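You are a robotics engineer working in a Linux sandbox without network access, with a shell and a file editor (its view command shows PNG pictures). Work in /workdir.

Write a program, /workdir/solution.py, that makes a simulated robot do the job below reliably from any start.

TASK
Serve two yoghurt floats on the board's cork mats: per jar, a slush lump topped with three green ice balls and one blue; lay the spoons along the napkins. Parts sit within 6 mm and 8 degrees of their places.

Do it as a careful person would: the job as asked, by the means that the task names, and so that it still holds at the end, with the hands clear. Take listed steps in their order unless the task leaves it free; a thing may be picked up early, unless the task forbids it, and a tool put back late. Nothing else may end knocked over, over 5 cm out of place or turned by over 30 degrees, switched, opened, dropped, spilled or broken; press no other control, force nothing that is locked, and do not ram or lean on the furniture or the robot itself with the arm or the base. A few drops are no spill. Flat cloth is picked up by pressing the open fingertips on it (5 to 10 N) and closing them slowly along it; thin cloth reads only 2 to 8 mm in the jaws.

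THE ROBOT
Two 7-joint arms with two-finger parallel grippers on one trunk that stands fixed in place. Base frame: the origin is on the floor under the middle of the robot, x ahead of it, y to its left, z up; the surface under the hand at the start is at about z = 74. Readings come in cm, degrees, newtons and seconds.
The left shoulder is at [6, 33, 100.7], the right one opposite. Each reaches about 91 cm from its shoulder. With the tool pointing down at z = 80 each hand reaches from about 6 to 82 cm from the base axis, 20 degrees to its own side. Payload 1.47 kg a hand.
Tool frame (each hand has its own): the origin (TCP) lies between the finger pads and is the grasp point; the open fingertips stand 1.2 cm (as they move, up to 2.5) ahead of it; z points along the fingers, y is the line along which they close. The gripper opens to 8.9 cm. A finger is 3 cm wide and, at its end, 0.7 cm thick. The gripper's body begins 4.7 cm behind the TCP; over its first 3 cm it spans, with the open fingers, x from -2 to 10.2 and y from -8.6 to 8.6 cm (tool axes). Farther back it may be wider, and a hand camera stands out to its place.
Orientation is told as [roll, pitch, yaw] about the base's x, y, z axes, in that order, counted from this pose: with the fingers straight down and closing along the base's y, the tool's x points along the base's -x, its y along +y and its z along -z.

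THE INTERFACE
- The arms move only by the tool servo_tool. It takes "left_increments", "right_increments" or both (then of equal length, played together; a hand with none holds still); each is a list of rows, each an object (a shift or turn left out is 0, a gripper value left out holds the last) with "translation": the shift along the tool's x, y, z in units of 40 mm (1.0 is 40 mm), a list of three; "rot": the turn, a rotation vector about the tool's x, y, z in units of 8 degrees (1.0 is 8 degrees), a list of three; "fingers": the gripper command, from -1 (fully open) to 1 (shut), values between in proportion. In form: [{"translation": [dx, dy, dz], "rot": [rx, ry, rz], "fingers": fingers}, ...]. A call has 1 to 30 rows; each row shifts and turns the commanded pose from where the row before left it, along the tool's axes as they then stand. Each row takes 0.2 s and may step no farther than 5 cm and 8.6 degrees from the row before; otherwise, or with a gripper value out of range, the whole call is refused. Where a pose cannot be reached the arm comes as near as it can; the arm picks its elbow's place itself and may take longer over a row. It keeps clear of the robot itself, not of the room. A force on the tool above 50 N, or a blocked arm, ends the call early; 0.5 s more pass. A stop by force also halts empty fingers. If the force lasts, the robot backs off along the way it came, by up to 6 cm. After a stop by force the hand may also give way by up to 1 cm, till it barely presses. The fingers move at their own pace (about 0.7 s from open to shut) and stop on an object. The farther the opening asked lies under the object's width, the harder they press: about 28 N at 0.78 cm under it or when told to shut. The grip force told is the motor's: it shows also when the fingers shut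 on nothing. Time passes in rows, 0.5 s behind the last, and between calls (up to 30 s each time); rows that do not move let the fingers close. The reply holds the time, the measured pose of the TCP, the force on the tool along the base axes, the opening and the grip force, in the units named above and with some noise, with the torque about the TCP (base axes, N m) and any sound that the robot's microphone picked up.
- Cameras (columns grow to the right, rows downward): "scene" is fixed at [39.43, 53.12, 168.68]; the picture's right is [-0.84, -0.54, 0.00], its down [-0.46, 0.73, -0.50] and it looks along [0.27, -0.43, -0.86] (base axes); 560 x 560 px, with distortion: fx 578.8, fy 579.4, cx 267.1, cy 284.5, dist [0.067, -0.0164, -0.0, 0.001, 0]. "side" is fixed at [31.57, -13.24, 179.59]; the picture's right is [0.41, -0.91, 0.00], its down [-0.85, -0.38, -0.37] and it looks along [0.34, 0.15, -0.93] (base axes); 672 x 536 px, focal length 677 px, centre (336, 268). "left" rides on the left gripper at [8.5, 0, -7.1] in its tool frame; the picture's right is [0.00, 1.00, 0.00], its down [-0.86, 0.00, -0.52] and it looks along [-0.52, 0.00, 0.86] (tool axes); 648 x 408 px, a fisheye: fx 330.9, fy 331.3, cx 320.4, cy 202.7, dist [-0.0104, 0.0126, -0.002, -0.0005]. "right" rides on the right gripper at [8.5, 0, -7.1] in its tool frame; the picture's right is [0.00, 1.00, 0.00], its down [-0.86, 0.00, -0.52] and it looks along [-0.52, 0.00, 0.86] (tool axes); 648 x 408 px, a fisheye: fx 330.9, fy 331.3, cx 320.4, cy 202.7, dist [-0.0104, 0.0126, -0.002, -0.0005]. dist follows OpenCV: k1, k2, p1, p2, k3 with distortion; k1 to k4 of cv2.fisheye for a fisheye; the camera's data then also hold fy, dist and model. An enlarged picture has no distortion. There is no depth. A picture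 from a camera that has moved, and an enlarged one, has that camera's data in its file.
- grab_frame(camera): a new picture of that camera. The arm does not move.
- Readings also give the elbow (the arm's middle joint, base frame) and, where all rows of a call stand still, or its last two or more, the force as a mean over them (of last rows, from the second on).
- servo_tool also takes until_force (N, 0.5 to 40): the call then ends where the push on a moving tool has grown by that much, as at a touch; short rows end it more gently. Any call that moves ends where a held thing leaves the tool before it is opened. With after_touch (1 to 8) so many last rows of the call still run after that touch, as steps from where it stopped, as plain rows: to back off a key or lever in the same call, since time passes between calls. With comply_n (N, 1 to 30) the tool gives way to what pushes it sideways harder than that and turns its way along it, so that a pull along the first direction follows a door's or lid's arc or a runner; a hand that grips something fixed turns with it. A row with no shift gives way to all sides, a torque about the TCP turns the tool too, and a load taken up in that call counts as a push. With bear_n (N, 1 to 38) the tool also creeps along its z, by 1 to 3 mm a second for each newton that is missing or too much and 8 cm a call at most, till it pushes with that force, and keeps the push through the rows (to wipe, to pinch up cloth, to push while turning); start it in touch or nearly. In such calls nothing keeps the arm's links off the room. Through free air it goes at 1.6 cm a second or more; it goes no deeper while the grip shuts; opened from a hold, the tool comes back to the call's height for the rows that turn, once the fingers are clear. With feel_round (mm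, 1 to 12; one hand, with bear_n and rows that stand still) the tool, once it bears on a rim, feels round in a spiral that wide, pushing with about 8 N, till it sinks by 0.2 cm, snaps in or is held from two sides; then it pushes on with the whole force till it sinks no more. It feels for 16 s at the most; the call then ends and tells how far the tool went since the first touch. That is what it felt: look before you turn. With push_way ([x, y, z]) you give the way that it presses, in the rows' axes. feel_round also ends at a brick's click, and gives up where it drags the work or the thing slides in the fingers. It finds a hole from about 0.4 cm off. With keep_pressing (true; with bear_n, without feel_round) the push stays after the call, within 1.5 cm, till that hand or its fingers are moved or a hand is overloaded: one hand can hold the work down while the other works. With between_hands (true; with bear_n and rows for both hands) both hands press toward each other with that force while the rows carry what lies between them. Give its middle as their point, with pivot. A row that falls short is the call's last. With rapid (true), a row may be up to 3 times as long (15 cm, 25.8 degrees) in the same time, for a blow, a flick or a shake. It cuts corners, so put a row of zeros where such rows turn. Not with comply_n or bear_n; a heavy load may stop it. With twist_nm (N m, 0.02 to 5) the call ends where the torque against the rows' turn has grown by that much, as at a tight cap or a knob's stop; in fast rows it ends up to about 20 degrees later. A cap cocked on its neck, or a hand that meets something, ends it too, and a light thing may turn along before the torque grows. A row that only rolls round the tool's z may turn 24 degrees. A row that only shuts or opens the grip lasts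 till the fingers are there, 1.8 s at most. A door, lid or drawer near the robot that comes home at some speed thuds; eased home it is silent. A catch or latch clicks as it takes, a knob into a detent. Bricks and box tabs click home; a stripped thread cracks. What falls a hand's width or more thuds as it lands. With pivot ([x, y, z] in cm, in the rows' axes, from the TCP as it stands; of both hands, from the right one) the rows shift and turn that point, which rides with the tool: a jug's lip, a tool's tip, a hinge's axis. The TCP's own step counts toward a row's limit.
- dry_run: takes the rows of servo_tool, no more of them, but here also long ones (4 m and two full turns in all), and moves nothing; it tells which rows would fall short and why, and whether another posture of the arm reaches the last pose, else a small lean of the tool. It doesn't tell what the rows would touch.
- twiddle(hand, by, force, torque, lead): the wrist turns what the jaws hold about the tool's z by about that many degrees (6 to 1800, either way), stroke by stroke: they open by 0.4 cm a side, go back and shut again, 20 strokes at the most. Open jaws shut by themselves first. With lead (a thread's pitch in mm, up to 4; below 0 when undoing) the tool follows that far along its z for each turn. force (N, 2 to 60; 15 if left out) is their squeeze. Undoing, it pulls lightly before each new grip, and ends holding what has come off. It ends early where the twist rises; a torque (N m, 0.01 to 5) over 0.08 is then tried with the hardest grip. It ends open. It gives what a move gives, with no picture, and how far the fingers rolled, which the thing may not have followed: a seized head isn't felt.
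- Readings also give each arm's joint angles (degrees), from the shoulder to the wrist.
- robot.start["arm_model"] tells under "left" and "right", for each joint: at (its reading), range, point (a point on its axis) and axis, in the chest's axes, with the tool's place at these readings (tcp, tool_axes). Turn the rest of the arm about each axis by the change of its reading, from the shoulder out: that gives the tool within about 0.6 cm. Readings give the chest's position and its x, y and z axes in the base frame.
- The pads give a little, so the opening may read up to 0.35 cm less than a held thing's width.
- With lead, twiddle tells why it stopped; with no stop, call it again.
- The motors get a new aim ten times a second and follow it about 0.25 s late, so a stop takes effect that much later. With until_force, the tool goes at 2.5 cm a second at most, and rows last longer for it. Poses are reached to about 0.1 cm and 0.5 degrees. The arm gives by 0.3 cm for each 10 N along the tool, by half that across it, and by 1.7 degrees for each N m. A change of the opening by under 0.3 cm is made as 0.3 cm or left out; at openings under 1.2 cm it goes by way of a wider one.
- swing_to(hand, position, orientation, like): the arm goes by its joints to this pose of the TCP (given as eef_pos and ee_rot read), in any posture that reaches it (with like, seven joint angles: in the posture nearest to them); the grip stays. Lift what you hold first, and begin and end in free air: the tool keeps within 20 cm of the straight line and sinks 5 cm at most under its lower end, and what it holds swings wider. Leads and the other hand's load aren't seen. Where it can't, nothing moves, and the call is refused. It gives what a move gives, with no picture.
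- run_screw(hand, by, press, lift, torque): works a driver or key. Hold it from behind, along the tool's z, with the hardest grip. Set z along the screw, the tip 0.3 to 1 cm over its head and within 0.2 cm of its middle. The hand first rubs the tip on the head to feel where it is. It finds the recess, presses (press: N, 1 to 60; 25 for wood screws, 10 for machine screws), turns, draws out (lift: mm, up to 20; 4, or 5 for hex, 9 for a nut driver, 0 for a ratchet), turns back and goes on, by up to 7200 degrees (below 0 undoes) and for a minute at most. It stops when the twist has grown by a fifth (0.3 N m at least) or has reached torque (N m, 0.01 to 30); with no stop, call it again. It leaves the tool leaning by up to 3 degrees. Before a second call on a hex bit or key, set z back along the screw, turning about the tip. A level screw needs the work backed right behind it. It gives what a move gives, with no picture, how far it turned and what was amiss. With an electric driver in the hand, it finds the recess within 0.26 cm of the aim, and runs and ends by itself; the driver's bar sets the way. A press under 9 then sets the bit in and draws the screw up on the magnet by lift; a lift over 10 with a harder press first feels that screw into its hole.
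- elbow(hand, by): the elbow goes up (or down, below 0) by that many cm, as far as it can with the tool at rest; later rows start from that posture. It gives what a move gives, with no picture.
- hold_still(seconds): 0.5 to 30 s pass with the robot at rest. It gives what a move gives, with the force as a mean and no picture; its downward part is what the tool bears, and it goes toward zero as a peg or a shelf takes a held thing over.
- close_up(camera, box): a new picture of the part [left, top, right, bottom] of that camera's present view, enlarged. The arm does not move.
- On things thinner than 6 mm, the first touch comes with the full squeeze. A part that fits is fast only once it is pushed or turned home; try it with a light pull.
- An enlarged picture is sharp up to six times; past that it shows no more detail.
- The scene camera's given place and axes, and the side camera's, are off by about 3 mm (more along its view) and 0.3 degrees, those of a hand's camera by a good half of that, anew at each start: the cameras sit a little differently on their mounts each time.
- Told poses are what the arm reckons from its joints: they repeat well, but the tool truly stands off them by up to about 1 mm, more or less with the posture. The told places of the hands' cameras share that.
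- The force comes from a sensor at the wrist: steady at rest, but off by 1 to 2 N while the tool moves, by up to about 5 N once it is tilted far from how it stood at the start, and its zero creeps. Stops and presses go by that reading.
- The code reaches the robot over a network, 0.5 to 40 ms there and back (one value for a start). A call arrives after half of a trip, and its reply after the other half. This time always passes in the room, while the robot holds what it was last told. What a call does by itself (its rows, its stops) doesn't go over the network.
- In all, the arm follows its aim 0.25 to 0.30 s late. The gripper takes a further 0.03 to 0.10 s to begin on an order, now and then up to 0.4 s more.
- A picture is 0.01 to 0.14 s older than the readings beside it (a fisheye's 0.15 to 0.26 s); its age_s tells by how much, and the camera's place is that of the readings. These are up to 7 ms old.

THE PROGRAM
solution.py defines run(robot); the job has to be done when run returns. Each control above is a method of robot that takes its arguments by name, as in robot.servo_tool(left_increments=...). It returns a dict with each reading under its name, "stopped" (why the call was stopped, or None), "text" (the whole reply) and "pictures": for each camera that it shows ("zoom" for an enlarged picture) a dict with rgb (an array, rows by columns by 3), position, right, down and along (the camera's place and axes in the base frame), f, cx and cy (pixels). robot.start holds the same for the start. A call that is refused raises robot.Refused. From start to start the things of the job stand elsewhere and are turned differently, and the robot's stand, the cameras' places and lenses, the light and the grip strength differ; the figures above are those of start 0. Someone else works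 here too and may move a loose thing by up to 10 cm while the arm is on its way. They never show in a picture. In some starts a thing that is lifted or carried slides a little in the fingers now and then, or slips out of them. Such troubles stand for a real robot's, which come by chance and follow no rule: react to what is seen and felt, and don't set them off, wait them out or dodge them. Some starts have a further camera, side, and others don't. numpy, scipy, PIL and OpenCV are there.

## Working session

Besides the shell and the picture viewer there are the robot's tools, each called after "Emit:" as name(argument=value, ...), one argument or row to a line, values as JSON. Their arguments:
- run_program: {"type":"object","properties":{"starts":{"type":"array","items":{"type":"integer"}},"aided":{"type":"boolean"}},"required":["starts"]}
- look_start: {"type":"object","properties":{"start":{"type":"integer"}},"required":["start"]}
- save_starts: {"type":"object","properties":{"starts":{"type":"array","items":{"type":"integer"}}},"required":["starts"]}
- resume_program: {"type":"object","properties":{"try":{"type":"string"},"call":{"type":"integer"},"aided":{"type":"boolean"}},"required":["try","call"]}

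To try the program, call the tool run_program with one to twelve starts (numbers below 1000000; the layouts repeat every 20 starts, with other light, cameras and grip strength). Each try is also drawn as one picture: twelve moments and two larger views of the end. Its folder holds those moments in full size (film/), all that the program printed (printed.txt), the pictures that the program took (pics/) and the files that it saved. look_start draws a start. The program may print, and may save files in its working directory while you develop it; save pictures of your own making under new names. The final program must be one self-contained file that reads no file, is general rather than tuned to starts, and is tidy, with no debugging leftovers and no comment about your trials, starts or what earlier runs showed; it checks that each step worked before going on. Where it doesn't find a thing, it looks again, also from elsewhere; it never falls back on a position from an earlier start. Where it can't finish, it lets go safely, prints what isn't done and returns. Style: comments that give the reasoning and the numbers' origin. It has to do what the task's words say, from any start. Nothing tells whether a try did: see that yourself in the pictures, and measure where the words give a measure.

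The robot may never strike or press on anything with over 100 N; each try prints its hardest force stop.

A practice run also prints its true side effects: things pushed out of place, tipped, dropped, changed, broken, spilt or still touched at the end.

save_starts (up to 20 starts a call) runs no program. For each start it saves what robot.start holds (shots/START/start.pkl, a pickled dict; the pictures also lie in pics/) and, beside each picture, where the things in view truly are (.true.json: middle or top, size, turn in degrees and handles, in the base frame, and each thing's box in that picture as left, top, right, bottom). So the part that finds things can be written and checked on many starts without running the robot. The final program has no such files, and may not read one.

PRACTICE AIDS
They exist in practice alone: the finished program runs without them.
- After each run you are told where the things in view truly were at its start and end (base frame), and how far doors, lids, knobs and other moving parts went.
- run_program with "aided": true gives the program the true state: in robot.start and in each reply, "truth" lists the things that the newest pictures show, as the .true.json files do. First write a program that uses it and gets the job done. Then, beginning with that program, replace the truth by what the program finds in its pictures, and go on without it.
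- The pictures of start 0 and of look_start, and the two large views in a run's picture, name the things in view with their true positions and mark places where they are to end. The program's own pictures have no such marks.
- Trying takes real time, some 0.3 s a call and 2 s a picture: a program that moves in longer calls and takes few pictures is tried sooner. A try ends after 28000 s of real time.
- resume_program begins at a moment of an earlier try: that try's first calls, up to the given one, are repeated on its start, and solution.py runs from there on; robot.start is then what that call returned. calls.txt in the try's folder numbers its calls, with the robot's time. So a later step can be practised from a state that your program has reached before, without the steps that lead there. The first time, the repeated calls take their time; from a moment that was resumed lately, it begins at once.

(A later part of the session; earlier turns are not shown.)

```bash
cd /workdir && cat src/c_view.py
```

```text
# ---------------------------------------------------------------------------------------------
# Pictures.  Colours are log ratios to green, less those of the table, which takes the camera's
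# cast out.  Measured so (red, blue): green ball (-.03, -.43), blue ball (-.20, .08), yoghurt and
# slush (.17, -.25), spoon handle (.28, -.38), board (.41, -.30), paper (.12, -.10).

CAMERA = np.array([8.5, 0.0, -7.1])       # a hand camera's place in the tool frame
LAMPS = unit(210.0)                       # the room is lit from behind the robot's right shoulder
CELL = 0.25                               # side of a cell of the maps of the table
MAP_X, MAP_Y = np.meshgrid(np.arange(18.0, 100.0, CELL), np.arange(-70.0, 70.0, CELL),
                           indexing="ij")


def level(z):
    """The maps' cells as points at the height z."""
    return np.stack([MAP_X, MAP_Y, np.full_like(MAP_X, z)], -1)


def cells(points):
    """Map indices of points."""
    index = np.rint((points[..., :2] - [MAP_X[0, 0], MAP_Y[0, 0]]) / CELL).astype(int)
    index = np.clip(index, 0, np.array(MAP_X.shape) - 1)
    return index[..., 0], index[..., 1]


class View:
    """One picture of a hand camera, with the parts that the gripper covers marked as unseen."""

    def __init__(self, picture, pose, gap):
        self.picture, self.pose, self.gap = picture, pose, gap
        self.axes = np.array([picture["right"], picture["down"], picture["along"]])
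        self.eye = np.array(picture["position"], float)
        self.rgb = cv2.GaussianBlur(np.asarray(picture["rgb"], np.float32), (0, 0), 0.7)
        self.chroma = np.log(self.rgb[..., ::2] + 8.0) - np.log(self.rgb[..., 1:2] + 8.0)
        self.maps = {"light": self.rgb.mean(2) / 150.0,        # the table reads about 150
                     "burnt": np.float32(self.rgb.max(2) > 248)}
        rows, columns = np.indices(self.rgb.shape[:2])
        # The fisheye's corners are black and the gripper's body fills the lowest rows.
        self.seen = ((np.hypot(columns - picture["cx"], rows - picture["cy"]) < 335)
                     & (rows < 385)).astype(np.uint8)

    def calibrate(self, shift, cast):
        """Apply the camera's true place on its mount and the table's colour as it sees it."""
        self.eye = self.picture["position"] + tool_axes(self.pose) @ shift
        red, blue = np.moveaxis(self.chroma - np.float32(cast), 2, 0)
        light = self.maps["light"]
        faded = 0.2 * np.clip((self.rgb[..., 2] - 205.0) / 50.0, 0.0, 1.0)    # blue clips first
        self.maps.update(red=red, green=-red - blue, blue=blue - red + faded, cream=red - blue,
                         tan=(red - blue) * light, tint=np.hypot(red, blue),
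                         slush=red - blue + 0.4 * light, steel=red - blue - 0.5 * light,
                         line=cv2.morphologyEx(light, cv2.MORPH_BLACKHAT, np.ones((7, 7))))
        for part in gripper(self.gap)[:8]:
            self.hide(self.pose[:3] + part @ tool_axes(self.pose).T)
        return self

    def project(self, points):
        """Pixel indices of points, by the fisheye model."""
        p = self.picture
        q = (points - self.eye) @ self.axes.T
        off = np.hypot(q[..., 0], q[..., 1]) + 1e-9
        angle = np.minimum(np.arctan2(off, q[..., 2]), 1.5)
        scale = angle * np.polyval([*p["dist"][::-1], 1.0], angle ** 2) / off
        pixels = q[..., :2] * scale[..., None] * [p["f"], p["fy"]] + [p["cx"], p["cy"]]
        return (pixels - 0.5).astype(np.float32)

    def hide(self, points):
        """Mark what lies behind a convex cloud of points as unseen."""
        hull = cv2.convexHull(np.rint(self.project(points)).astype(np.int32))
        cv2.fillConvexPoly(self.seen, hull, 0)
        cv2.polylines(self.seen, [hull], True, 0, 6)

    def narrow(self, ring):
        """Mark all as unseen that does not show through a ring of points."""
        within = np.zeros_like(self.seen)
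        self.seen &= cv2.fillConvexPoly(within, np.rint(self.project(ring)).astype(np.int32), 1)

    def sample(self, feature, points):
        """The feature at a 2-D array of points, and which of them are seen."""
        pixels = self.project(points)
        values = cv2.remap(self.maps[feature], pixels, None, cv2.INTER_LINEAR,
                           borderMode=cv2.BORDER_REPLICATE)
        return values, cv2.remap(self.seen, pixels, None, cv2.INTER_NEAREST) > 0


def top_view(views, feature, z):
    """The feature on the level z as a map, mostly from the steepest views; 0 where unseen."""
    points = level(z)
    total, weights = 0.0, 1e-9
    for view in views:
        values, seen = view.sample(feature, points)
        weight = seen * ((view.eye[2] - z) / np.linalg.norm(points - view.eye, axis=-1)) ** 10
        weight *= 1.0 - 0.99 * view.sample("burnt", points)[0]
        total, weights = total + weight * values, weights + weight
    return np.float32(total / weights)


def matches(image, area, pattern, size, floor, spacing, yaws=(0.0,)):
    """Where in the area a map is higher within a pattern than on each of its sides, as (x, y, yaw),
    the best first.  pattern(u, v) gives the inner region and the sides, out to size."""
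    x, y = np.meshgrid(*[np.arange(-size, size + CELL / 2, CELL)] * 2, indexing="ij")
    best, turn = np.zeros(image.shape), np.zeros(image.shape)
    for yaw in yaws:
        c, s, _ = unit(yaw)
        within, *sides = (np.float32(region / region.sum())
                          for region in pattern(c * x + s * y, c * y - s * x))
        score = area * np.min([cv2.filter2D(image, -1, within - side) for side in sides], 0)
        best, turn = np.maximum(score, best), np.where(score > best, yaw, turn)
    found = []
    while best.max() > floor and len(found) < 16:
        at = np.unravel_index(best.argmax(), best.shape)
        found.append((MAP_X[at], MAP_Y[at], turn[at]))
        best[np.hypot(MAP_X - MAP_X[at], MAP_Y - MAP_Y[at]) < spacing] = 0.0
    return found


# ---------------------------------------------------------------------------------------------
# Fitting an outline to the edges in one or more views.

@dataclass
class Edge:
    """A chain of points with the feature higher on its left, as the camera sees it."""
    points: np.ndarray
    feature: str
    step: float               # a step in the feature that is clearly this edge
    rough: float = 0.04       # how far the true edge may wander from the chain
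    form: str = "step"        # or "either" side higher, or a thin dark "line"


@dataclass
class Fit:
    place: np.ndarray
    agree: float              # share of the seen outline that has an edge where it should
    weakest: float            # the same for its worst edge, low also if that is hardly seen
    cover: float              # share of the outline that is seen, in the best view


def profiles(view, outline, place, offsets):
    """For each piece of the outline: edge strength across it, the blur of that, whether it is
    seen, how each number of the place moves it, and which edge it belongs to."""
    edges = outline(view, place)
    nudged = [outline(view, place + nudge) for nudge in 0.01 * np.eye(len(place))]
    pitch = offsets[1] - offsets[0]
    for k, edge in enumerate(edges):
        middles = (edge.points[1:] + edge.points[:-1]) / 2
        rays = middles - view.eye
        across = np.cross(rays, np.diff(edge.points, axis=0))
        across /= np.linalg.norm(across, axis=1, keepdims=True)
        values, seen = view.sample(edge.feature,
                                   middles[:, None] + offsets[:, None] * across[:, None])
        blur = np.hypot(edge.rough, np.linalg.norm(rays, axis=1).mean() / view.picture["f"])
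        width = blur / pitch
        order = 2 if edge.form == "line" else 1
        slope = ndimage.gaussian_filter1d(values, width, order=order, mode="nearest")
        # Scaled so that a sharp step, or a line as wide as the blur, reads its own height.
        strength = 2.5 * (-width) ** order * slope / edge.step
        if edge.form == "either":
            strength = np.abs(strength)
        moves = np.array([other[k].points - edge.points for other in nudged]) / 0.01
        levers = np.einsum("pnc,nc->np", (moves[:, 1:] + moves[:, :-1]) / 2, across)
        yield (strength * seen, np.full(len(rays), blur), seen[:, len(offsets) // 2], levers,
               np.full(len(rays), k))


def fit(views, outline, guess, search, doubt):
    """The place near guess at which outline(view, place) lies on edges.  Each number is first
    searched within +-search, then all are refined, held to the guess within about doubt."""
    guess, search, doubt = (np.asarray(a, float) for a in (guess, search, doubt))
    place, pitch = guess.copy(), 0.04
    for stage in range(4):
        reach = 0.6 if stage else 0.6 + 1.5 * search[:3].max()
        offsets = pitch * np.arange(-int(reach / pitch), int(reach / pitch) + 1)
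        parts = [[np.concatenate(a) for a in zip(*profiles(view, outline, place, offsets))]
                 for view in views]
        cover = max(part[2].mean() for part in parts)
        strength, blur, seen, levers, owner = (np.concatenate(a) for a in zip(*parts))
        if seen.sum() < 6:
            return Fit(guess, 0.0, 0.0, 0.0)
        strength, blur, levers = strength[seen], blur[seen], levers[seen]
        if stage == 0:
            votes = ndimage.uniform_filter1d(np.tanh(np.maximum(strength, -0.2)), 3)
            trials = np.array(list(itertools.product(
                *[np.linspace(-s, s, 17) if s else [0.0] for s in search])))
            totals = sum(np.interp(trials @ lever, offsets, row) for lever, row in zip(levers, votes))
            place += trials[totals.argmax()]
            continue
        near = strength * (np.abs(offsets) < (4.0 - 0.6 * stage) * blur[:, None])
        peak = near[:, 1:-1].argmax(1) + 1
        low, top, high = (strength[np.arange(len(peak)), peak + k] for k in (-1, 0, 1))
        between = np.clip((high - low) / np.maximum(4 * top - 2 * low - 2 * high, 1e-6), -1, 1)
        errors, change = offsets[peak] + pitch * between, np.zeros(len(place))
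        for _ in range(5):
            misfit = (errors - levers @ change) / blur
            weight = np.clip(top, 0.0, 1.0) ** 2 / blur ** 2 / (1.0 + misfit ** 2) ** 2
            change = np.linalg.solve(levers.T * weight @ levers + np.diag(doubt ** -2.0),
                                     levers.T * weight @ errors + (guess - place) / doubt ** 2)
        place += change
    good = (top > 0.5) & (np.abs(misfit) < 1.5)
    shares = np.bincount(owner[seen], good, owner.max() + 1) / np.maximum(
        np.bincount(owner, seen), 0.4 * np.bincount(owner))
    return Fit(place, good.mean(), shares.min(), cover)


def chain(a, b, step=0.3):
    return np.linspace(a, b, 2 + int(np.linalg.norm(np.subtract(b, a)) / step))


def loop(box, step=0.3):
    """A level box's outline, anticlockwise from above."""
    corners = [(box[i], box[j], 0.0) for i, j in ((0, 2), (1, 2), (1, 3), (0, 3), (0, 2))]
    return np.vstack([chain(a, b, step)[:-1] for a, b in zip(corners, corners[1:])]
                     + corners[:1])


CIRCLE = unit(np.linspace(0.0, 360.0, 61))


def silhouette(view, middle, radius, half, rounding, axis=UP):
    """The outline of a drum whose lower and upper edge are rounded by the two radii given; that
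    of a ball if all sizes are equal."""
    ray = middle - view.eye
    distance = np.linalg.norm(ray)
    side = np.cross(ray, view.axes[1])
    side /= np.linalg.norm(side)
    lean = radius / distance
    around = unit(np.linspace(0.0, 360.0, 241))[:, :2] @ [side, np.cross(side, ray / distance)]
    normals = around * np.sqrt(1 - lean ** 2) - lean * ray / distance
    along = normals @ axis[:, None]
    outward, rounding = normals - along * axis, np.where(along < 0.0, *rounding)
    points = (middle + (radius - rounding) * outward / np.linalg.norm(outward, axis=1, keepdims=True)
              + rounding * normals + (half - rounding) * np.tanh(8.0 * along) * axis)
    length = np.r_[0.0, np.linalg.norm(np.diff(points @ view.axes[:2].T, axis=0), axis=1).cumsum()]
    return np.column_stack([np.interp(np.linspace(0.0, length[-1], len(CIRCLE)), length, column)
                            for column in points.T])


def finger_outline(view, shift):
    """The edges of the fully open pads as they seem to stand if the camera is off its told place
    by shift.  That is some 0.15 cm on each axis, as much as a ball has to spare in a jar."""
    inner, outer, end, side = 4.465, 5.24, 1.075, 1.48
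    pieces = (((-side, inner, end - 2.6), (-side, inner, end - 0.15)),
              ((0.15 - side, inner, end), (1.2, inner, end)),
              ((side, inner + 0.25, end), (side, inner + 0.6, end)),
              ((side, outer, end - 0.2), (side, outer, end - 2.2)))
    chains = [np.linspace(a, b, 13) for a, b in pieces]
    chains += [points[::-1] * [1.0, -1.0, 1.0] for points in chains]
    return [Edge(view.pose[:3] + (points - shift) @ tool_axes(view.pose).T, "light", 0.3, 0.02)
            for points in chains]


def table_cast(views):
    """The table's colour in a camera: it fills most of the working area."""
    points = level(TABLE)[48:240:4, 80:-80:4]
    colours = []
    for view in views:
        columns, rows = np.rint(view.project(points.reshape(-1, 3))).astype(int).T
        above_fingers = (rows >= 0) & (rows < 240) & (columns > 40) & (columns < 600)
        at = rows[above_fingers], columns[above_fingers]
        colours.append(view.chroma[at][view.maps["burnt"][at] == 0])
    colours = np.concatenate(colours)
    cast = np.median(colours, 0)
    for _ in range(3):
        cast = np.median(colours[np.linalg.norm(colours - cast, axis=1) < 0.07], 0)
    return cast
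```

```bash
cd /workdir && cat src/d_find.py
```

```text
# ---------------------------------------------------------------------------------------------
# Finding the things: a coarse match on a top view gives candidates, and one counts only if its
# whole outline then fits the pictures at a height where such a thing can lie.

def outline_of(kind):
    """The function that gives a thing's edges, for a view and a place.  Balls and lumps have no
    yaw; their fourth number is by how much they look larger than they usually do."""
    def ball(view, place):
        size, step = 1.15 + place[3], 0.2 if kind == "green" else 0.12
        return [Edge(silhouette(view, place[:3], size, size, (size, size)), kind, step, 0.03)]

    def lump(view, place):
        points = silhouette(view, place[:3], 2.55 + place[3], HALF[kind] + place[3], (0.9, 0.9))
        return [Edge(points, "slush", 0.25, 0.08)]

    def jar(view, place):
        rim = place[:3] + RIM * CIRCLE + [0.0, 0.0, HALF[kind] - 0.1]
        return [Edge(rim, "light", 0.12, 0.1, "line")]

    def spoon(view, place):
        u0, u1, v0, v1 = BOWL
        bowl = CIRCLE[::2] * [u1, (v1 - v0) / 2, 0.0] + [0.0, (v0 + v1) / 2, 0.1]
        return [Edge(to_room(place, loop(HANDLE, 0.2) + [0.0, 0.0, 0.2]), "tan", 0.1, 0.06),
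                Edge(to_room(place, bowl), "steel", 0.2, 0.06, "either")]

    def board(view, place):
        cork = [MAT_RADIUS * CIRCLE + [u, 0.0, 0.0] for u in MATS]
        return ([Edge(to_room(place, loop(box)), "light", 0.5) for box in NAPKINS]
                + [Edge(to_room(place, mat), "tan", 0.2, 0.15) for mat in cork])

    def rest(view, place):
        return [Edge(to_room(place, loop(REST)), "red", 0.2, 0.15)]

    def card(view, place):
        top = 6.0 * np.array([np.tan(np.radians(CARD_LEAN)), 0.0, 1.0])
        left, right = np.array([[0.0, CARD_HALF, 0.0], [0.0, -CARD_HALF, 0.0]])
        return [Edge(to_room(place, chain(a, b, 0.5)), "light", 0.15, 0.15)
                for a, b in ((left + top, left), (left, right), (right, right + top))]

    return dict(jar=jar, lump=lump, spoon=spoon, board=board, rest=rest, card=card).get(kind, ball)


def nearest(views, place, count):
    """The views that show a place from nearest, of those that show it at all."""
    around = place[:3] + 2.0 * CIRCLE[None, ::10]
    showing = [view for view in views if view.sample("light", around)[1].mean() > 0.3]
    return sorted(showing, key=lambda view: np.linalg.norm(view.eye - place[:3]))[:count]


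def looks_like(view, kind, place):
    """Whether the colour within a fitted outline is that of the kind."""
    middle, radius = {"jar": (-1.0, 2.0), "lump": (0.5, 1.6)}.get(kind, (0.0, 0.8))
    points = np.linspace(0.2, 1.0, 4)[:, None, None] * radius * CIRCLE[::4] + [0.0, 0.0, middle]
    if kind == "spoon":
        points = chain((0.0, -6.0, 0.4), (0.0, 1.0, 0.4))[None]

    def colour(feature):
        values, seen = view.sample(feature, to_room(place, points))
        return np.median(values[seen]) if seen.any() else np.nan

    # The dish and the board are darker than any of them, unless the hand is near and shades them.
    if not colour("light") > np.interp(view.eye[2] - place[2], (12.0, 30.0), (0.2, 0.55)):
        return False
    burnt = colour("burnt") > 0.5             # right under a lamp, little is left of any colour
    if kind in BALLS:
        return colour(kind) > (0.08 if burnt else 0.19 if kind == "green" else 0.12)
    if kind == "spoon":
        return colour("cream") > 0.35 and colour("green") > -0.05
    return burnt or colour("cream") > 0.28 and colour("red") < 0.27 and colour("green") < 0.22


def refit(views, kind, guess, search=0.6, expected=True):
    """The fit of a thing that lies about at the guess, or None if it is not there.  Where none is
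    expected, each of its edges has to show, unless nearly all of the outline does."""
    spoon = kind == "spoon"
    guess = np.r_[guess[:3], guess[3] if spoon else 0.0]
    found = fit(views, outline_of(kind), guess, (search, search, 0.0, 5.0 * spoon),
                (1.0, 1.0, 0.5, 10.0) if spoon else (1.0, 1.0, 0.2, 0.04))
    enough = 0.4 if kind in BALLS else 0.55       # the balls' colours tell much by themselves
    shown = found.agree if expected or found.agree > 0.7 else found.weakest
    if shown < enough or found.cover < 0.5 or abs(found.place[2] - guess[2]) > 2.0:
        return None
    # A jar that is expected may be full already, so its colour tells nothing.
    return found if expected and kind == "jar" or looks_like(views[-1], kind, found.place) else None


def upside_down(view, spoon):
    """Whether a spoon that is seen from above shows its back.  That mirrors the room's lamps half
    a radius from the bowl's middle toward them; the hollow side does so as far the other way."""
    disc = np.linspace(0.1, 0.9, 9)[:, None, None] * CIRCLE[1:]
    u0, u1, v0, v1 = BOWL
    points = disc * [u1, (v1 - v0) / 2, 0.0] + [0.0, (v0 + v1) / 2, 0.0]
    light = view.sample("light", to_room(spoon, points))[0]
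    glint = np.maximum(light - np.median(light), 0.0) ** 2
    return (glint * (disc @ axes_of(spoon) @ LAMPS - 0.1)).sum() > 0.0


def bowl_edges(view, spoon):
    """How sharply a spoon's bowl shows at the weaker of its sides, and between them.  An edge
    reads 0.05 or more; bare ground and soft shadows read 0.02 at most."""
    us, vs = np.arange(-1.5, 1.6, 0.1), np.arange(4.7, 5.8, 0.2)
    points = to_room(spoon, np.stack(np.broadcast_arrays(us, vs[:, None], 0.1), -1))
    light, cream = (view.sample(feature, points)[0] for feature in ("light", "cream"))
    bends = np.median(np.abs(np.diff([np.log(light + 0.05), cream], 2)).sum(0), 0)
    return min(bends[:5].max(), bends[-5:].max()), bends[5:-5].max()


def sight_put(view, kind, guess):
    """The jar or spoon that was put at the guess, as a view from above shows it, or None.  A
    spoon that fell before may have been taken end for end, on its edge or upside down."""
    found = refit([view], kind, guess, 1.0 if kind == "jar" else 1.6)
    if found is None or kind == "jar":
        return found and Thing(kind, found.place)
    place = found.place
    if max(bowl_edges(view, place)) < 0.035:
        place = np.r_[to_room(place, [0.0, 2.0 * MID_HANDLE, 0.0]), place[3] + 180.0]
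    sides, between = bowl_edges(view, place)
    on_edge = sides < 0.035 and between > 0.1
    return Thing(kind, place, tilt=90.0 if on_edge else 180.0 * upside_down(view, place))


def ring(inner, outer):
    return lambda u, v: (np.hypot(u, v) >= inner) & (np.hypot(u, v) <= outer)


def candidates(views, kind, area, floor):
    """Rough places where a thing of the kind may lie, at about the height of that floor."""
    def blobs(feature, z, top, radius, least):
        image = np.clip(top_view(views, feature, z) / top, 0.0, 1.0)
        within, around = ring(0.0, 0.85 * radius), ring(radius + 0.4, radius + 1.0)
        found = matches(image, area, lambda u, v: (within(u, v), around(u, v)), radius + 1.0, least,
                        1.6 * radius)
        return [np.array([x, y, z, 0.0]) for x, y, _ in found]

    z = floor + HALF[kind]
    if kind in BALLS:
        return blobs(kind, z, 0.35 if kind == "green" else 0.22, RADIUS[kind], 0.25)
    if kind == "lump":
        return blobs("slush", z + 0.4, 0.9, RADIUS[kind], 0.15)
    if kind == "jar":
        image = np.clip(top_view(views, "line", z + HALF[kind]) / 0.2, 0.0, 1.0)
        on, inner, outer = ring(3.0, 3.4), ring(2.3, 2.7), ring(3.7, 4.1)
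        found = matches(image, area, lambda u, v: (on(u, v), inner(u, v), outer(u, v)), 4.25, 0.1, 2.0)
        return [np.array([x, y, z, 0.0]) for x, y, _ in found]

    def handle(u, v):
        return [outside((middle - 0.3, middle + 0.3, -4.4, 4.4), u, v) < 0.0
                for middle in (0.0, -1.0, 1.0)]

    guesses = []
    for z in (z + 1.6, z):    # on its rest or on the board, or fallen on the table
        found = matches(top_view(views, "tan", z), area, handle, 4.75, 0.04, 2.5, np.arange(0, 180, 6.0))
        guesses += [np.r_[[x, y, z] - MID_HANDLE * unit(yaw + end + 90.0), yaw + end]
                    for x, y, yaw in found for end in (0.0, 180.0)]
    return guesses


def find(views, kind, area, floor=TABLE, known=()):
    """The places of all things of a kind that the views show, the clearest first.  The views are
    tried singly, as the two cameras disagree by up to 0.4 cm from afar."""
    fits = []
    for n, guess in enumerate([*known, *candidates(views, kind, area, floor)]):
        for farther, view in enumerate(nearest(views, guess, 3)):
            found = refit([view], kind, guess, 1.0, n < len(known))
            if found:         # a slanting view also fits at a wrong height, so it counts less
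                fits.append((found.agree + 0.3 * found.weakest - 0.2 * farther, found))
                break
    things = []
    for _, found in sorted(fits, key=lambda item: -item[0]):
        grip = to_room(found.place, [0.0, MID_HANDLE * (kind == "spoon"), 0.0])
        if all(other.beside(grip) > (2.0 if kind == "spoon" else 0.5) for other in things):
            things.append(Thing(kind, found.place))
    return [thing.place for thing in things]


def find_sunk_lump(view, jar):
    """The lump in a jar that is seen from above, in a list; empty if it has none.  It is as cream
    as the yoghurt, but casts a shadow on that.  It may lie flat, lean on the glass or stand on
    its edge."""
    def fit_at(tilt, yaw):
        def outline(view, place):
            axis = cos * UP + sin * unit(place[3])
            return [Edge(silhouette(view, place[:3], 2.5, 1.33, LUMP_EDGES, axis), "light", 0.1, 0.07)]

        sin, cos = np.sin(np.radians(tilt)), np.cos(np.radians(tilt))
        guess = jar[:3] + LUMP_IN_JAR * UP
        if tilt:                  # it stands higher, and toward one side
            guess += (RADIUS["lump"] - HALF["lump"]) * UP - 0.7 * unit(yaw)
        search = 0.7 if tilt else 1.3
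        found = fit([view], outline, np.r_[guess, yaw], (search, search, 0.0, 0.0),
                    (2.0, 2.0, 0.05, 10.0))
        return found.agree - 0.1 * bool(tilt), Thing("lump", found.place, True, tilt)

    view.narrow(jar[:3] + (MOUTH - 0.25) * CIRCLE + HALF["jar"] * UP)
    fits = [fit_at(0.0, 0.0)]
    if fits[0][0] < 0.8:
        fits += itertools.starmap(fit_at, itertools.product((35.0, 45.0, 57.0, 68.0, 90.0), HEADINGS))
    agree, lump = max(fits, key=lambda found: found[0])
    find_sunk_lump.last = agree, lump
    # The outline is much the same either way round.  One that leans has its top toward the axis.
    if lump.tilt == 90.0:
        lump.place[3] += max((0.0, 180.0), key=lambda turn: roughness(view, lump.place, turn))
    elif unit(lump.place[3]) @ (lump.place[:3] - jar[:3]) > 0.0:
        lump.place[3] += 180.0
    return [lump] if agree > 0.48 else []     # an empty jar reads under 0.3, a lump over 0.65


def roughness(view, lump, turn):
    """How ragged the outline of a lump on its edge is, on the side that is turned so far from its
    yaw.  Along its flat underside that reads about 0.005, along its heaped top over 0.012."""
    us, vs = np.arange(1.05, 1.85, 0.01), np.arange(-1.6, 1.61, 0.1)
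    grid = np.stack(np.broadcast_arrays(us, vs[:, None], 0.5), -1)
    light, seen = view.sample("light", to_room(lump + [0.0, 0.0, 0.0, turn], grid))
    rise = ndimage.gaussian_filter(np.log(light + 0.05), (1.5, 3.0), order=(0, 1), mode="nearest")
    edge = (rise * seen).argmin(1)
    shown = seen[np.arange(len(vs)), np.minimum(edge + 4, len(us) - 1)] & (edge > 0)
    if shown.sum() < 12:
        return np.inf
    vs, us = vs[shown], us[edge[shown]]
    return np.std(us - np.polyval(np.polyfit(vs, us, 2), vs))


def slide_of(view, kind, middle):
    """How far a ball or lump that was taken at the tool-frame point middle has slid toward the
    fingertips; None if it is gone.  One view can't tell which way it slid, as the outline is too
    lumpy to give its distance, so that is taken to be downward."""
    def in_room(place):
        return np.r_[view.pose[:3] + tool_axes(view.pose) @ place[:3], place[3]]

    def outline(view, place):     # in the hand's shade its colour shows less than its brightness
        edge, = outline_of(kind)(view, in_room(place))
        return [edge, Edge(edge.points, "light", 0.15, edge.rough, "either")]

    found = fit([view], outline, np.r_[middle, 0.0], (0.0, 0.0, 1.0, 0.15), (0.02, 0.05, 1.0, 0.1))
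    slide_of.last = found
    if found.agree > 0.35 and looks_like(view, kind, in_room(found.place)):
        return found.place[2] - middle[2]
    return None


def fit_board(views, guess, search):
    return fit(views, outline_of("board"), guess, (search, search, 0.0, 4.0 * search),
               (1.0, 1.0, 0.01, 5.0))


def find_board(views, area, yaws):
    """The board is the one large reddish thing.  Turned half round it would still have its
    napkins and one mat in place, so several candidates are compared."""
    def pattern(u, v):
        edge = outside(BOARD, u, v)
        paper = np.min([outside(box, u, v) for box in NAPKINS], 0) < 0.0
        return (edge < 0.0) & ~paper, paper | ((edge > 0.0) & (edge < 1.0))

    image = np.clip((top_view(views, "red", BOARD_TOP) - 0.12) / 0.2, 0.0, 1.0)
    guesses = []
    for x, y, yaw in matches(image, area, pattern, 18.5, 0.2, 5.0, yaws)[:3]:
        guess = np.array([x, y, BOARD_TOP, yaw])
        between_napkins = np.mean(NAPKINS, 0)[:2].mean()
        guesses += [guess, np.r_[to_room(guess, [2 * between_napkins, 0.0, 0.0]), yaw + 180.0]]
    fits = [fit_board(views, guess, 1.5) for guess in guesses
            if np.abs(wrap(guess[3] - yaws)).min() < 10.0]
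    best = max(fits, key=lambda found: found.agree, default=None)
    return best.place if best and best.agree > 0.45 else None     # jars may cover both mats


def find_rest(views, area, yaw):
    """Off the board, the rest is the only wooden thing that large.  It is all but square, so its
    yaw has to be known roughly."""
    def pattern(u, v):
        edge = outside(REST, u, v)
        return edge < 0.0, (edge > 0.5) & (edge < 1.5)

    image = np.clip((top_view(views, "red", REST_TOP) - 0.12) / 0.2, 0.0, 1.0)
    for x, y, turn in matches(image, area, pattern, 8.0, 0.5, 5.0, yaw + np.arange(-42, 43, 6.0))[:3]:
        guess = np.array([x, y, REST_TOP, turn])
        found = fit(nearest(views, guess, 2), outline_of("rest"), guess, (0.8, 0.8, 0.0, 6.0),
                    (1.0, 1.0, 0.01, 5.0))
        if found.agree > 0.5:
            return found.place
    return None


def find_card(views, area):
    """The card is the only pale thing that wide; it faces the robot."""
    def pattern(u, v):
        edge = outside((0.0, 3.0, -CARD_HALF, CARD_HALF), u, v)
        return edge < 0.0, (edge > 0.0) & (edge < 2.0) & (u < 3.0)

    image = np.clip(top_view(views, "cream", TABLE) / 0.15, 0.0, 1.0)
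    for x, y, yaw in matches(image, area, pattern, 23.5, 0.3, 5.0, np.arange(-30, 31, 3.0))[:3]:
        found = fit(views, outline_of("card"), [x, y, TABLE, yaw], (1.0, 1.5, 0.0, 2.0),
                    (1.0, 1.0, 0.01, 3.0))
        if found.agree > 0.4:
            return found.place
    return None


def hide_card(view, card):
    """The card shows balls and jars too.  It is hidden strip by strip, as the fisheye bends it."""
    if card is not None:
        top = CARD_HEIGHT * np.array([np.tan(np.radians(CARD_LEAN)), 0.0, 1.0])
        for v in np.arange(-CARD_HALF, CARD_HALF, 3.0):
            sides = [chain((0.0, side, 0.0), top + (0.0, side, 0.0), 4.0) for side in (v, v + 3.0)]
            view.hide(to_room(card, np.vstack(sides)))


def bare_table(views):
    """The cells that show nothing but the table, and the table's whole top."""
    light = top_view(views, "light", TABLE)
    bare = (top_view(views, "tint", TABLE) < 0.085) & (light > 0.65 * np.median(light))
    labels = ndimage.label(ndimage.binary_opening(bare, iterations=4))[0]
    largest = labels == np.bincount(labels[labels > 0], minlength=1).argmax()
    top = np.zeros(bare.shape, np.uint8)
    cv2.fillConvexPoly(top, cv2.convexHull(cv2.findNonZero(np.uint8(largest))), 1)
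    return bare, ndimage.binary_erosion(top, iterations=4)
```

```bash
cd /workdir && cat src/e_plan.py
```

```text
# ---------------------------------------------------------------------------------------------
# What stands on the table, and the choice of hand, hold and way.

ABOVE_RIM = 0.2               # the fingers don't fit into a jar with a load: they stop this high


@dataclass
class Jaws:
    """Openings for one kind of thing.  Ice and slush dent when they are squeezed by more than
    about 0.2 cm, however little force the motor tells, so they are held by opening, not by force."""
    wide: float               # on the way down to it
    asked: float              # to hold it
    holding: tuple            # what the opening reads with it in the grip
    loose: float              # to let it go


JAWS = {"jar": Jaws(OPEN, 0.0, (6.7, 8.6), OPEN), "lump": Jaws(6.6, 4.52, (4.6, 5.2), 6.6),
        "green": Jaws(4.0, 2.25, (2.0, 2.6), 3.0), "spoon": Jaws(2.6, 0.0, (0.5, 1.4), 2.2)}
JAWS["blue"] = JAWS["green"]


@dataclass
class Goal:
    place: np.ndarray
    jar: Thing = None         # the jar that the thing goes into, if any


@dataclass
class Hold:
    """How the hand stands to a thing."""
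    middle: np.ndarray        # the thing's middle in the tool frame
    heading: float            # for a spoon, counted from the spoon's yaw
    tilt: float
    roll: float
    cost: float
    family: tuple             # a thing taken by one hold can be put down by any of its family


def holds(kind):
    """The holds for a kind of thing.  Tilting adds reach, about 4 cm for each 10 degrees."""
    end = tip(np.mean(JAWS[kind].holding))
    found = []

    def add(on_thing, in_tool, headings, tilt, roll, cost, family):
        axes = tool_axes([0.0, 0.0, 0.0, headings[0], tilt, roll])
        middle = np.array(in_tool) - np.array(on_thing) @ axes
        found.extend(Hold(middle, heading, tilt, roll, cost, family) for heading in headings)

    for tilt in np.arange(-24.0, 49.0, 8.0) if kind == "spoon" else np.arange(0.0, 41.0, 8.0):
        sin, cos = np.sin(np.radians(tilt)), np.cos(np.radians(tilt))
        cost = (tilt / 24.0) ** 2
        if kind == "jar":
            # As near the belly as the rim allows: there is room for 5.55 cm behind the tips.
            below_rim = min(5.1, (5.55 - 3.33 * sin) / cos)
            add((0, 0, HALF[kind] - below_rim), (0, 0, end), HEADINGS, tilt, 0.0, 2 * cost, tilt)
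        elif kind == "lump":
            # By its upper half, so that it hangs well into the jar's mouth before it is let go.
            add((0, 0, 0.5 * PAD * sin - 0.1), (0, 0, end), HEADINGS, tilt, 0.0, 2 * cost, tilt)
        elif kind in BALLS:
            # The pads' lowest corners go 0.95 below its middle, or less if it lies in a hollow.
            for low, extra in ((0.95, 0.0), (0.55, 1.5)):
                depth = min(0.8, (low - PAD * (1.0 - sin) * sin) / cos)
                if depth > 0.3:
                    add((0, 0, 0), (-PAD * sin, 0, end - depth), HEADINGS, tilt, 0.0,
                        cost + extra, None)
        else:
            # By the handle, the pads' lowest corners 0.2 above its underside.  Beside a jar the
            # gripper is too wide, so it has to stand or lean toward one end of the spoon.
            for v, end_on, roll in itertools.product(GRIPS, (90.0, 270.0), np.arange(-10, 11, 5.0)):
                # Tilt and roll together turn the closing line, which has to be square to it.
                skew = direction(np.zeros(2), tool_axes([0.0, 0.0, 0.0, 90.0, tilt, roll])[:, 1])
                add((0, v, PAD * abs(sin) - 0.3 + 0.01 * abs(roll)), (0, 0, end), [end_on - skew],
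                    tilt, roll, 0.5 * cost + 0.15 * abs(roll) + 0.3 * abs(v - MID_HANDLE),
                    (v, end_on, tilt, roll))
    return found


class Room:
    """What is known to stand on the table."""

    def __init__(self):
        self.things = []
        self.board = self.rest = self.card = None
        self.area = None          # the map's cells in which things can lie
        self.clutter = np.full(MAP_X.shape, 99.0)         # each cell's distance from other things
        self.blur = 0.0           # of the poses' scores, so that what failed is tried otherwise
        self.chance = np.random.default_rng(0)

    def loose(self, kind):
        return [thing for thing in self.things if thing.kind == kind and not thing.served]

    def map_clutter(self, bare):
        """Whatever is neither bare table nor known is the dish or the mould."""
        taken = ~bare & self.area & (over_box(self.board, BOARD, level(TABLE)) > 1.5)
        if self.rest is not None:
            taken &= over_box(self.rest, REST, level(TABLE)) > 1.0
        for thing in self.things:
            # Seen from the side, a thing also hides some of the table beside it.
            distance = thing.beside(level(TABLE)) - {"jar": 3.5, "lump": 1.5}.get(thing.kind, 1.0)
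            if thing.kind == "jar" or taken[(distance > 0.0) & (distance < 0.8)].mean() < 0.5:
                taken &= distance > 0.0
        taken = ndimage.binary_opening(ndimage.binary_closing(taken, iterations=4), np.ones((6, 6)))
        taken = ndimage.binary_closing(taken, iterations=9)       # across a spoon that lies on it
        self.clutter = CELL * (ndimage.distance_transform_edt(~taken) - 1.0)

    def ground(self, points):
        """The height of the table under the point(s), or of the flat thing that stands there."""
        z = np.where(self.clutter[cells(points)] < 0.0, LOW_TOP, TABLE)
        tops = [(self.board, BOARD, BOARD_TOP), (self.rest, REST, REST_TOP)]
        for place, box, top in tops + [(self.rest, fork, SADDLE) for fork in FORKS]:
            if place is not None:
                z = np.where(over_box(place, box, points) < 0.0, top, z)
        return z

    def resting(self, kind, place):
        """The place with the height that a thing has when it lies there."""
        floor = self.ground(place[:3])
        if kind == "spoon":       # it bridges the highest ground before and behind its grip
            vs = np.arange(HANDLE[2], BOWL[3], 0.3)
            z, behind = self.ground(to_room(place, np.outer(vs, [0.0, 1.0, 0.0]))), vs < MID_HANDLE
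            share = (MID_HANDLE - vs[behind, None]) / (vs[~behind] - vs[behind, None])
            floor = ((1.0 - share) * z[behind, None] + share * z[~behind]).max()
        elif floor == BOARD_TOP:
            from_mat = min(apart(to_own(self.board, place[:3]), (u, 0.0)) for u in MATS)
            floor = floor - MAT_DEPTH * (from_mat < MAT_RADIUS - (1.15 if kind in BALLS else 2.65))
        elif floor == LOW_TOP:    # on the dish's floor or in one of the mould's hollows
            floor = TABLE + 0.45 * (kind != "jar")
        return np.r_[place[:2], floor + HALF[kind], place[3]]

    def clearance(self, points, skip=()):
        """The distance of each point from all but the things to skip, among them TABLE.
        Heights are known better than outlines, so room above a flat thing counts five times."""
        def over(top):
            return 5.0 * (points[..., 2] - top)

        room = over(-np.inf if TABLE in skip else TABLE)
        room = np.minimum(room, corner(self.clutter[cells(points)], over(LOW_TOP)))
        if self.board is not None:
            room = np.minimum(room, corner(over_box(self.board, BOARD, points), over(BOARD_TOP)))
        low, high = points.reshape(-1, 3).min(0) - 12.0, points.reshape(-1, 3).max(0) + 12.0

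        def near(place):
            return (low < place[:3]).all() and (place[:3] < high).all()

        if self.rest is not None and near(self.rest):
            u, v, _ = np.moveaxis(to_own(self.rest, points), -1, 0)
            forks = np.min([outside(fork, u, v) for fork in FORKS], 0)
            room = np.minimum(room, corner(outside(REST, u, v), over(REST_TOP)))
            room = np.minimum(room, corner(forks, over(FORK_TOP)))
        if self.card is not None:
            u, v, z = np.moveaxis(to_own(self.card, points), -1, 0)
            lean = np.radians(CARD_LEAN)
            before = corner(z * np.sin(lean) - u * np.cos(lean), np.abs(v) - CARD_HALF)
            room = np.minimum(room, corner(before, z - CARD_HEIGHT))
        for thing in self.things:
            if thing not in skip and near(thing.place):
                above = points[..., 2] - thing.place[2] - HALF[thing.kind]
                room = np.minimum(room, corner(thing.beside(points), 2.0 * above))
        return room

    def room_at(self, poses, cloud, skip=()):
        """The least clearance of a cloud of tool-frame points at each pose."""
        return self.clearance(carried(poses, cloud), skip).min(1)


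def pose_for(arm, kind, hold, goal, middle=None):
    """The pose in which the hand takes or lets go a thing at the goal."""
    heading = hold.heading + (goal.place[3] if kind == "spoon" else 0.0)
    bearing = arm.bearing(goal.place)
    pose = pose_with(goal.place[:3], hold.middle if middle is None else middle,
                     bearing + wrap(heading - bearing), hold.tilt, hold.roll)
    if goal.jar is not None:
        corner_of_pad = tool_axes(pose) @ [-PAD, 0.0, tip(JAWS[kind].asked)]
        pose[2] = goal.jar.place[2] + HALF["jar"] + ABOVE_RIM - corner_of_pad[2]
    return pose


def rate(room, arm, poses, cloud, skip=()):
    """How well each pose suits the arm: 0 at best, -inf if it is out of reach or has no room.
    All obstacles stand on the table, so the way straight down to a free pose is free."""
    slack = np.minimum(arm.slack(poses), arm.slack([raised(pose) for pose in poses]))
    clear = np.zeros(len(poses))
    if (slack > 0.0).any():
        clear[slack > 0.0] = room.room_at(poses[slack > 0.0], cloud, skip)
    twist = np.abs(poses[:, 3] - arm.bearing(poses))
    # A nearer look may yet shift a place by 0.4 cm, so less room than that costs dear.
    score = -(2.0 * np.maximum(1.5 - clear, 0.0) ** 2 + 0.5 * np.maximum(2.0 - slack, 0.0)
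              + 20.0 * np.maximum(0.55 - np.minimum(clear, slack), 0.0) + (twist / 150.0) ** 2)
    return np.where(clear > 0.15, room.chance.normal(score, room.blur), -np.inf)


def ranked(room, arm, thing, goal, choices, middle=None):
    """The best (score, hold) of each family for the thing at the goal."""
    jaws = JAWS[thing.kind]
    skip = [thing] + [other for other in room.things if goal.jar and other.served]
    poses = np.array([pose_for(arm, thing.kind, hold, goal, middle) for hold in choices])
    cloud = np.vstack(gripper(jaws.wide) + gripper(np.mean(jaws.holding))[0:8:4])
    give = 0.1 if middle is None else 0.3         # the fingertips may just touch down beside it
    scores = rate(room, arm, shifted(poses, give * UP), cloud, skip)
    best = {}
    for score, hold in zip(scores - [hold.cost for hold in choices], choices):
        if score > best.get(hold.family, (-np.inf,))[0]:
            best[hold.family] = score, hold
    return best


@dataclass
class Plan:
    score: float
    arm: Arm
    thing: Thing
    hold: Hold
    goal: Goal


def plan_move(room, arms, things, goal):
    """The best way to bring one of the things to the goal.  If no hand can do it well in one go,
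    the plan ends at a free spot of the table from which it can be taken anew."""
    kind = things[0].kind
    choices = holds(kind)

    def options(thing, at):
        return [ranked(room, arm, thing, at, choices) for arm in arms]

    def join(thing, first, last, at):
        plans = [Plan(score + put[family][0], arm, thing, hold, at)
                 for arm, take, put in zip(arms, first, last)
                 for family, (score, hold) in take.items() if family in put]
        return max(plans, key=lambda plan: plan.score, default=Plan(-np.inf, None, thing, None, at))

    takes = {thing: options(thing, Goal(thing.place)) for thing in things}
    puts = options(things[0], goal)
    best = max((join(thing, takes[thing], puts, goal) for thing in things),
               key=lambda plan: plan.score)
    detour = 8.0              # what a second handling costs, in the units of the scores
    if best.score < -detour:
        thing = max(things, key=lambda thing: max(
            [score for take in takes[thing] for score, _ in take.values()], default=-np.inf))
        for spot in itertools.islice(free_spots(room, thing), 60 if kind == "spoon" else 8):
            there = options(thing, spot)
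            first = join(thing, takes[thing], there, spot)
            first.score += join(thing, there, puts, goal).score - detour
            best = max(best, first, key=lambda plan: plan.score)
    return best if np.isfinite(best.score) else None


def free_spots(room, thing):
    """Bare spots where both hands reach, on which the thing can be set down for a moment."""
    points = np.array(list(itertools.product(np.arange(32.0, 70.0, 3.0), np.arange(-24.0, 25.0, 3.0),
                                             [TABLE])))
    spare = room.clearance(points, (TABLE, thing)) - RADIUS[thing.kind]
    spare[~room.area[cells(points)]] = 0.0
    merit = np.minimum(spare, 3.5) - 0.05 * np.hypot(points[:, 0] - 45.0, 2.0 * points[:, 1])
    for k in np.argsort(-merit):
        if spare[k] > 1.0:
            for yaw in np.arange(0.0, 360.0, 30.0) if thing.kind == "spoon" else [0.0]:
                yield Goal(np.r_[points[k, :2], TABLE + HALF[thing.kind], yaw])


def plan_pass(room, arms, spoon, place, spare):
    """Each hand's hold and pose for passing a spoon from one to the other just above a place of
    the table, or None.  They lean 45 degrees to their own sides, which is as far as they can so
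    low, and so the spoon ends rolled by a quarter turn."""
    if abs(unit(place[3])[0]) > 0.6 or place[2] > TABLE + 1.0:
        return None           # only beside a spoon that points about ahead do the arms keep apart
    cloud, found = np.vstack(gripper(JAWS["green"].wide)), []
    for arm, v in zip(arms, GRIPS[[-1, 0]]):
        options = []
        for hold in holds("spoon"):
            if hold.family[0] == v and not (hold.tilt or hold.roll):
                upright = pose_for(arm, "spoon", hold, Goal(place))
                roll = -45.0 * SIDE[arm.hand] * np.sign(unit(upright[3])[0])
                pose = pose_with(place[:3] + 2.5 * UP, hold.middle, upright[3], 0.0, roll)
                poses = np.array([upright, pose, drawn_back(pose, 10.0)])
                options.append((rate(room, arm, poses, cloud, [spoon]).min(), hold, pose))
        score, *best = max(options, key=lambda option: option[0])
        if score < spare - 4.0:
            return None
        found.append(best)
    return found


def shifts_within(most, step):
    """A grid of level shifts of at most that length."""
    line = np.arange(-most, most + step / 2, step)
    grid = np.array(list(itertools.product(line, line, [0.0])))
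    return grid[np.linalg.norm(grid, axis=1) <= most]


def distances(points, place):
    return np.linalg.norm(points[..., :2] - place[:2], axis=-1)


def drop_point(goal, balls):
    """The goal moved by a little, so that a ball falling there passes the rim and the other
    balls by as much as it can: a graze would send it across the jar."""
    points, radius = goal.place[:3] + shifts_within(0.6, 0.02), RADIUS["green"]
    spare = [MOUTH - 0.1 - radius - distances(points, goal.jar.place)]
    spare += [distances(points, ball.place) - 2.0 * radius for ball in balls]
    best = np.argmax(np.min(spare, 0).clip(max=0.3) - 0.1 * distances(points, goal.place))
    return Goal(np.r_[points[best], goal.place[3]], goal.jar)


def useful_shifts(jar, targets):
    """Shifts that bring the things in a jar nearer to their targets, as (thing, shift), the best
    first.  Balls go round the axis, all the same way, as far as the glass and the others allow."""
    axis, found = jar.place, []
    turns = [direction(axis, thing.place) - direction(axis, target)
             for thing, target in targets.items()]
    common = direction(np.zeros(2), unit(np.array(turns)).sum(0))
    for (thing, target), most in itertools.product(targets.items(), (0.8, 0.5, 0.3)):
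        shifts = shifts_within(most, 0.05)
        points, radius = thing.place[:3] + shifts, apart(target, axis)
        turn = common + wrap(direction(axis, points) - direction(axis, target) - common)
        error = (distances(points, axis) - radius) ** 2 + (radius * np.radians(turn)) ** 2
        length = np.linalg.norm(shifts, axis=1)
        free = (length > 0.12) & (distances(points, axis) < max(AT_WALL, apart(thing.place, axis)) + 0.03)
        for other, part in itertools.product(targets.keys() - {thing}, (0.5, 1.0)):
            touching = min(2.0 * RADIUS[thing.kind], apart(thing.place, other.place))
            free &= distances(thing.place[:3] + part * shifts, other.place) > touching - 0.01
        gain = (error[length.argmin()] - error) * free
        if gain.max() > 0.03:
            found.append((gain.max(), thing, shifts[gain.argmax()]))
    return [(thing, shift) for _, thing, shift in sorted(found, key=lambda item: -item[0])]


def touches(rolls):
    """The ways in which the shut fingertips can rest on a thing, as columns: heading from the
    bearing, tilt, roll, the touching point's x and y in the tool frame, and how far beside the
    thing's top that is.  Leaning fingers touch with their lowest edge; on a ball also with
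    their end face, and then the last number is NaN."""
    found = []
    for turn, tilt, roll in itertools.product(np.arange(-135.0, 136.0, 15.0), np.arange(-16.0, 33.0, 8.0),
                                              np.arange(-24.0, 25.0, 8.0)):
        xs, ys = (-1.2, -0.6, 0.0, 0.6, 1.2), (-0.3, 0.0, 0.3)
        found += itertools.product([turn], [tilt], [roll], [-PAD * np.sign(tilt)] if tilt else xs,
                                   [0.7 * np.sign(roll)] if roll else ys, [0.0] if rolls else (0.0, 0.5, 1.0))
        if rolls and 0.0 < np.hypot(tilt, roll) < 26.0:
            found += itertools.product([turn], [tilt], [roll], xs, ys, [np.nan])
    return np.array(found).T


def plan_stroke(arm, jar, thing, others, by):
    """First and last pose of a stroke that shifts a thing within a jar, with the shut fingertips
    resting on it; None if the fingers don't fit.  A lump is dragged along, while a ball rolls
    and so goes half as far as the fingers."""
    rolls = thing.kind in BALLS
    turn, tilt, roll, x, y, back = touches(rolls)
    heading, flat, back = arm.bearing(jar.place) + turn, np.isnan(back), np.nan_to_num(back)
    normal = np.where(flat[:, None], -tool_axes(pose_with(0.0, UP, heading, tilt, roll))[..., 2], UP)
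    rolled = rolls * (normal[:, 2:] * by - np.outer(normal @ by, UP))
    touch = thing.place[:3] + HALF[thing.kind] * normal - rolled / 2 - back[:, None] * unit(heading)
    first = pose_with(touch, np.c_[x, y, np.full_like(x, tip(0.0))], heading, tilt, roll)
    last = first + np.c_[by + rolled, np.zeros_like(rolled)]
    sideways = np.abs(unit(heading + 90.0) @ by)
    cost = (0.2 * np.abs(x) + (1.0 + flat) * (tilt ** 2 + 2.0 * roll ** 2) / 400.0
            + np.abs(heading - arm.aim[3]) / 180.0
            + back * (0.3 + sideways)             # a drag beside its middle would turn the lump
            + rolls * 2.0 * np.maximum(np.abs(y) + sideways / 2 - 0.4, 0.0))
    slack = np.minimum(arm.slack(first), arm.slack(shifted(last, 5.0 * UP)))
    cost += 0.5 * np.maximum(1.5 - slack, 0.0)
    order = np.flatnonzero(slack > 0.0)
    order = order[cost[order].argsort()]
    cloud = np.vstack([gripper(0.0)[k] for k in (0, 1, 2, 4, 5, 6)])
    for part in np.array_split(order, 6):         # the cheapest first: this takes long
        points = np.hstack([carried(first[part], cloud), carried(last[part], cloud)])
        inside = points[..., 2] < jar.place[2] + HALF["jar"] + 0.5
        spare = MOUTH - (distances(points, jar.place) * inside).max(1)
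        for ball in others:
            gap = np.linalg.norm(points - ball.place[:3], axis=2).min(1) - RADIUS[ball.kind]
            spare = np.minimum(spare, 2.0 * gap)
        if (spare > 0.15).any():
            best = part[np.argmax(5.0 * np.minimum(spare, 0.45) - cost[part] - 99.0 * (spare <= 0.15))]
            return first[best], last[best]
    return None


def plan_pry(room, arm, jar, lump):
    """The poses of a stroke that topples a lump onto its underside, or None.  One finger of the
    open hand goes down behind its top and pushes it against the glass, which levers its foot out.
    The path is that of a point near its crest, along the way that it falls and above the jar's
    middle.  With them comes the shift that the lump needs if the finger can't get behind it."""
    way = unit(lump.place[3] + 180.0)
    across = np.cross(UP, way)
    ahead = (lump.place - jar.place)[:3] @ way
    behind = ahead - HALF["lump"] - 0.4
    path = np.array([(0.0, 3.0), (0.3, 3.0), (0.85, 3.35), (1.4, 3.1), (1.7, 2.2)]) @ [way, UP]
    bearing, best = arm.bearing(jar.place), (-np.inf, None)
    turn, tilt, roll, aside = np.array(list(itertools.product(
        np.arange(-30.0, 31.0, 15.0), np.arange(-16.0, 33.0, 8.0), np.arange(-16.0, 17.0, 8.0),
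        np.arange(-0.6, 0.7, 0.3)))).T
    parts = gripper(OPEN)
    for side, finger in ((1.0, parts[:3]), (-1.0, parts[4:7])):
        heading = bearing + wrap(lump.place[3] + 90.0 * side + turn - bearing)
        edge = np.array([0.0, side * OPEN / 2, tip(OPEN)])
        poses = np.array([pose_with(jar.place[:3] + point + np.outer(aside, across), edge, heading,
                                    tilt, roll) for point in path])
        # How far back each pose could go, and how far on, before the finger meets the glass.
        points = np.array([carried(row, np.vstack(finger)) for row in poses]) - jar.place[:3]
        chord = np.sqrt(np.maximum((MOUTH - 0.22) ** 2 - (points @ across) ** 2, 0.0))
        chord[points[..., 2] > HALF["jar"] + 0.3] = np.inf
        back, on = (chord + points @ way).min(2), (chord - points @ way).min(2)
        start = np.maximum(-back[0], behind)
        poses[0, :, :3] += np.outer(start, way)
        score = np.min([rate(room, arm, row, np.vstack(parts), [jar]) for row in poses[[0, -1]]], 0)
        score -= (4.0 * (start - behind) + (turn / 15.0) ** 2 + np.abs(aside)
                  + (tilt ** 2 + roll ** 2) / 600.0)
        score[(back[0] < 0.5) | (on.min(0) < 0.0)] = -np.inf
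        k = score.argmax()
        if score[k] > best[0]:    # 1.2 ahead of the axis, it would meet the glass
            best = score[k], (poses[:, k], way * max(min(start[k] + 2.1, 1.0) - ahead, 0.2))
    return best[1]


def route(room, arm, goal, cloud, heights, tilts, skip=()):
    """Waypoints to a pose: up, across and down, as low and as straight as there is room for, and
    on the way tilted by no more than the first of the tilts that the arm's reach allows."""
    start = arm.aim
    across = unit(direction(start, goal) + 90.0)
    ends = itertools.product(*[sorted({max(height, pose[2]) for height in heights})
                               for pose in (start, goal)])
    ways = sorted(itertools.product(tilts, ends, (0.0, -8.0, 8.0, -15.0, 15.0, -24.0, 24.0),
                                    (0.75, 0.5, 0.25)),
                  key=lambda way: (way[0], 0.7 * way[1][0] + 0.3 * way[1][1] + 0.12 * abs(way[2])))
    best = -np.inf, None
    for tilt, (leaving, arriving), aside, part in ways:
        first, last = raised(start, leaving), raised(goal, arriving)
        straight = first + part * (last - first)
        middle = np.minimum(shifted(straight, aside * across), [999.0, 999.0, leaving, 999.0, tilt, 999.0])
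        bent = np.abs(middle - straight).max() > 1.0
        poses = np.vstack([np.linspace(a, b, 3 + int(np.abs(b - a).max() / 2.0))
                           for a, b in ((first, middle), (middle, last))])
        room_left = room.room_at(poses, cloud, skip)
        # Where the way begins or ends in a tight place, it need not be roomier than that.
        margin = min(room_left.min() - min(1.5, room_left[0], room_left[-1]) + 0.2,
                     arm.slack(poses).min() + 0.8,
                     middle[0] - min(24.0, first[0], last[0]) + 0.1)      # nearer is the robot's own
        if margin > best[0]:
            best = margin, [first, middle, last, goal] if bent else [first, last, goal]
        if margin > 0.0:
            break
    return best[1]
```

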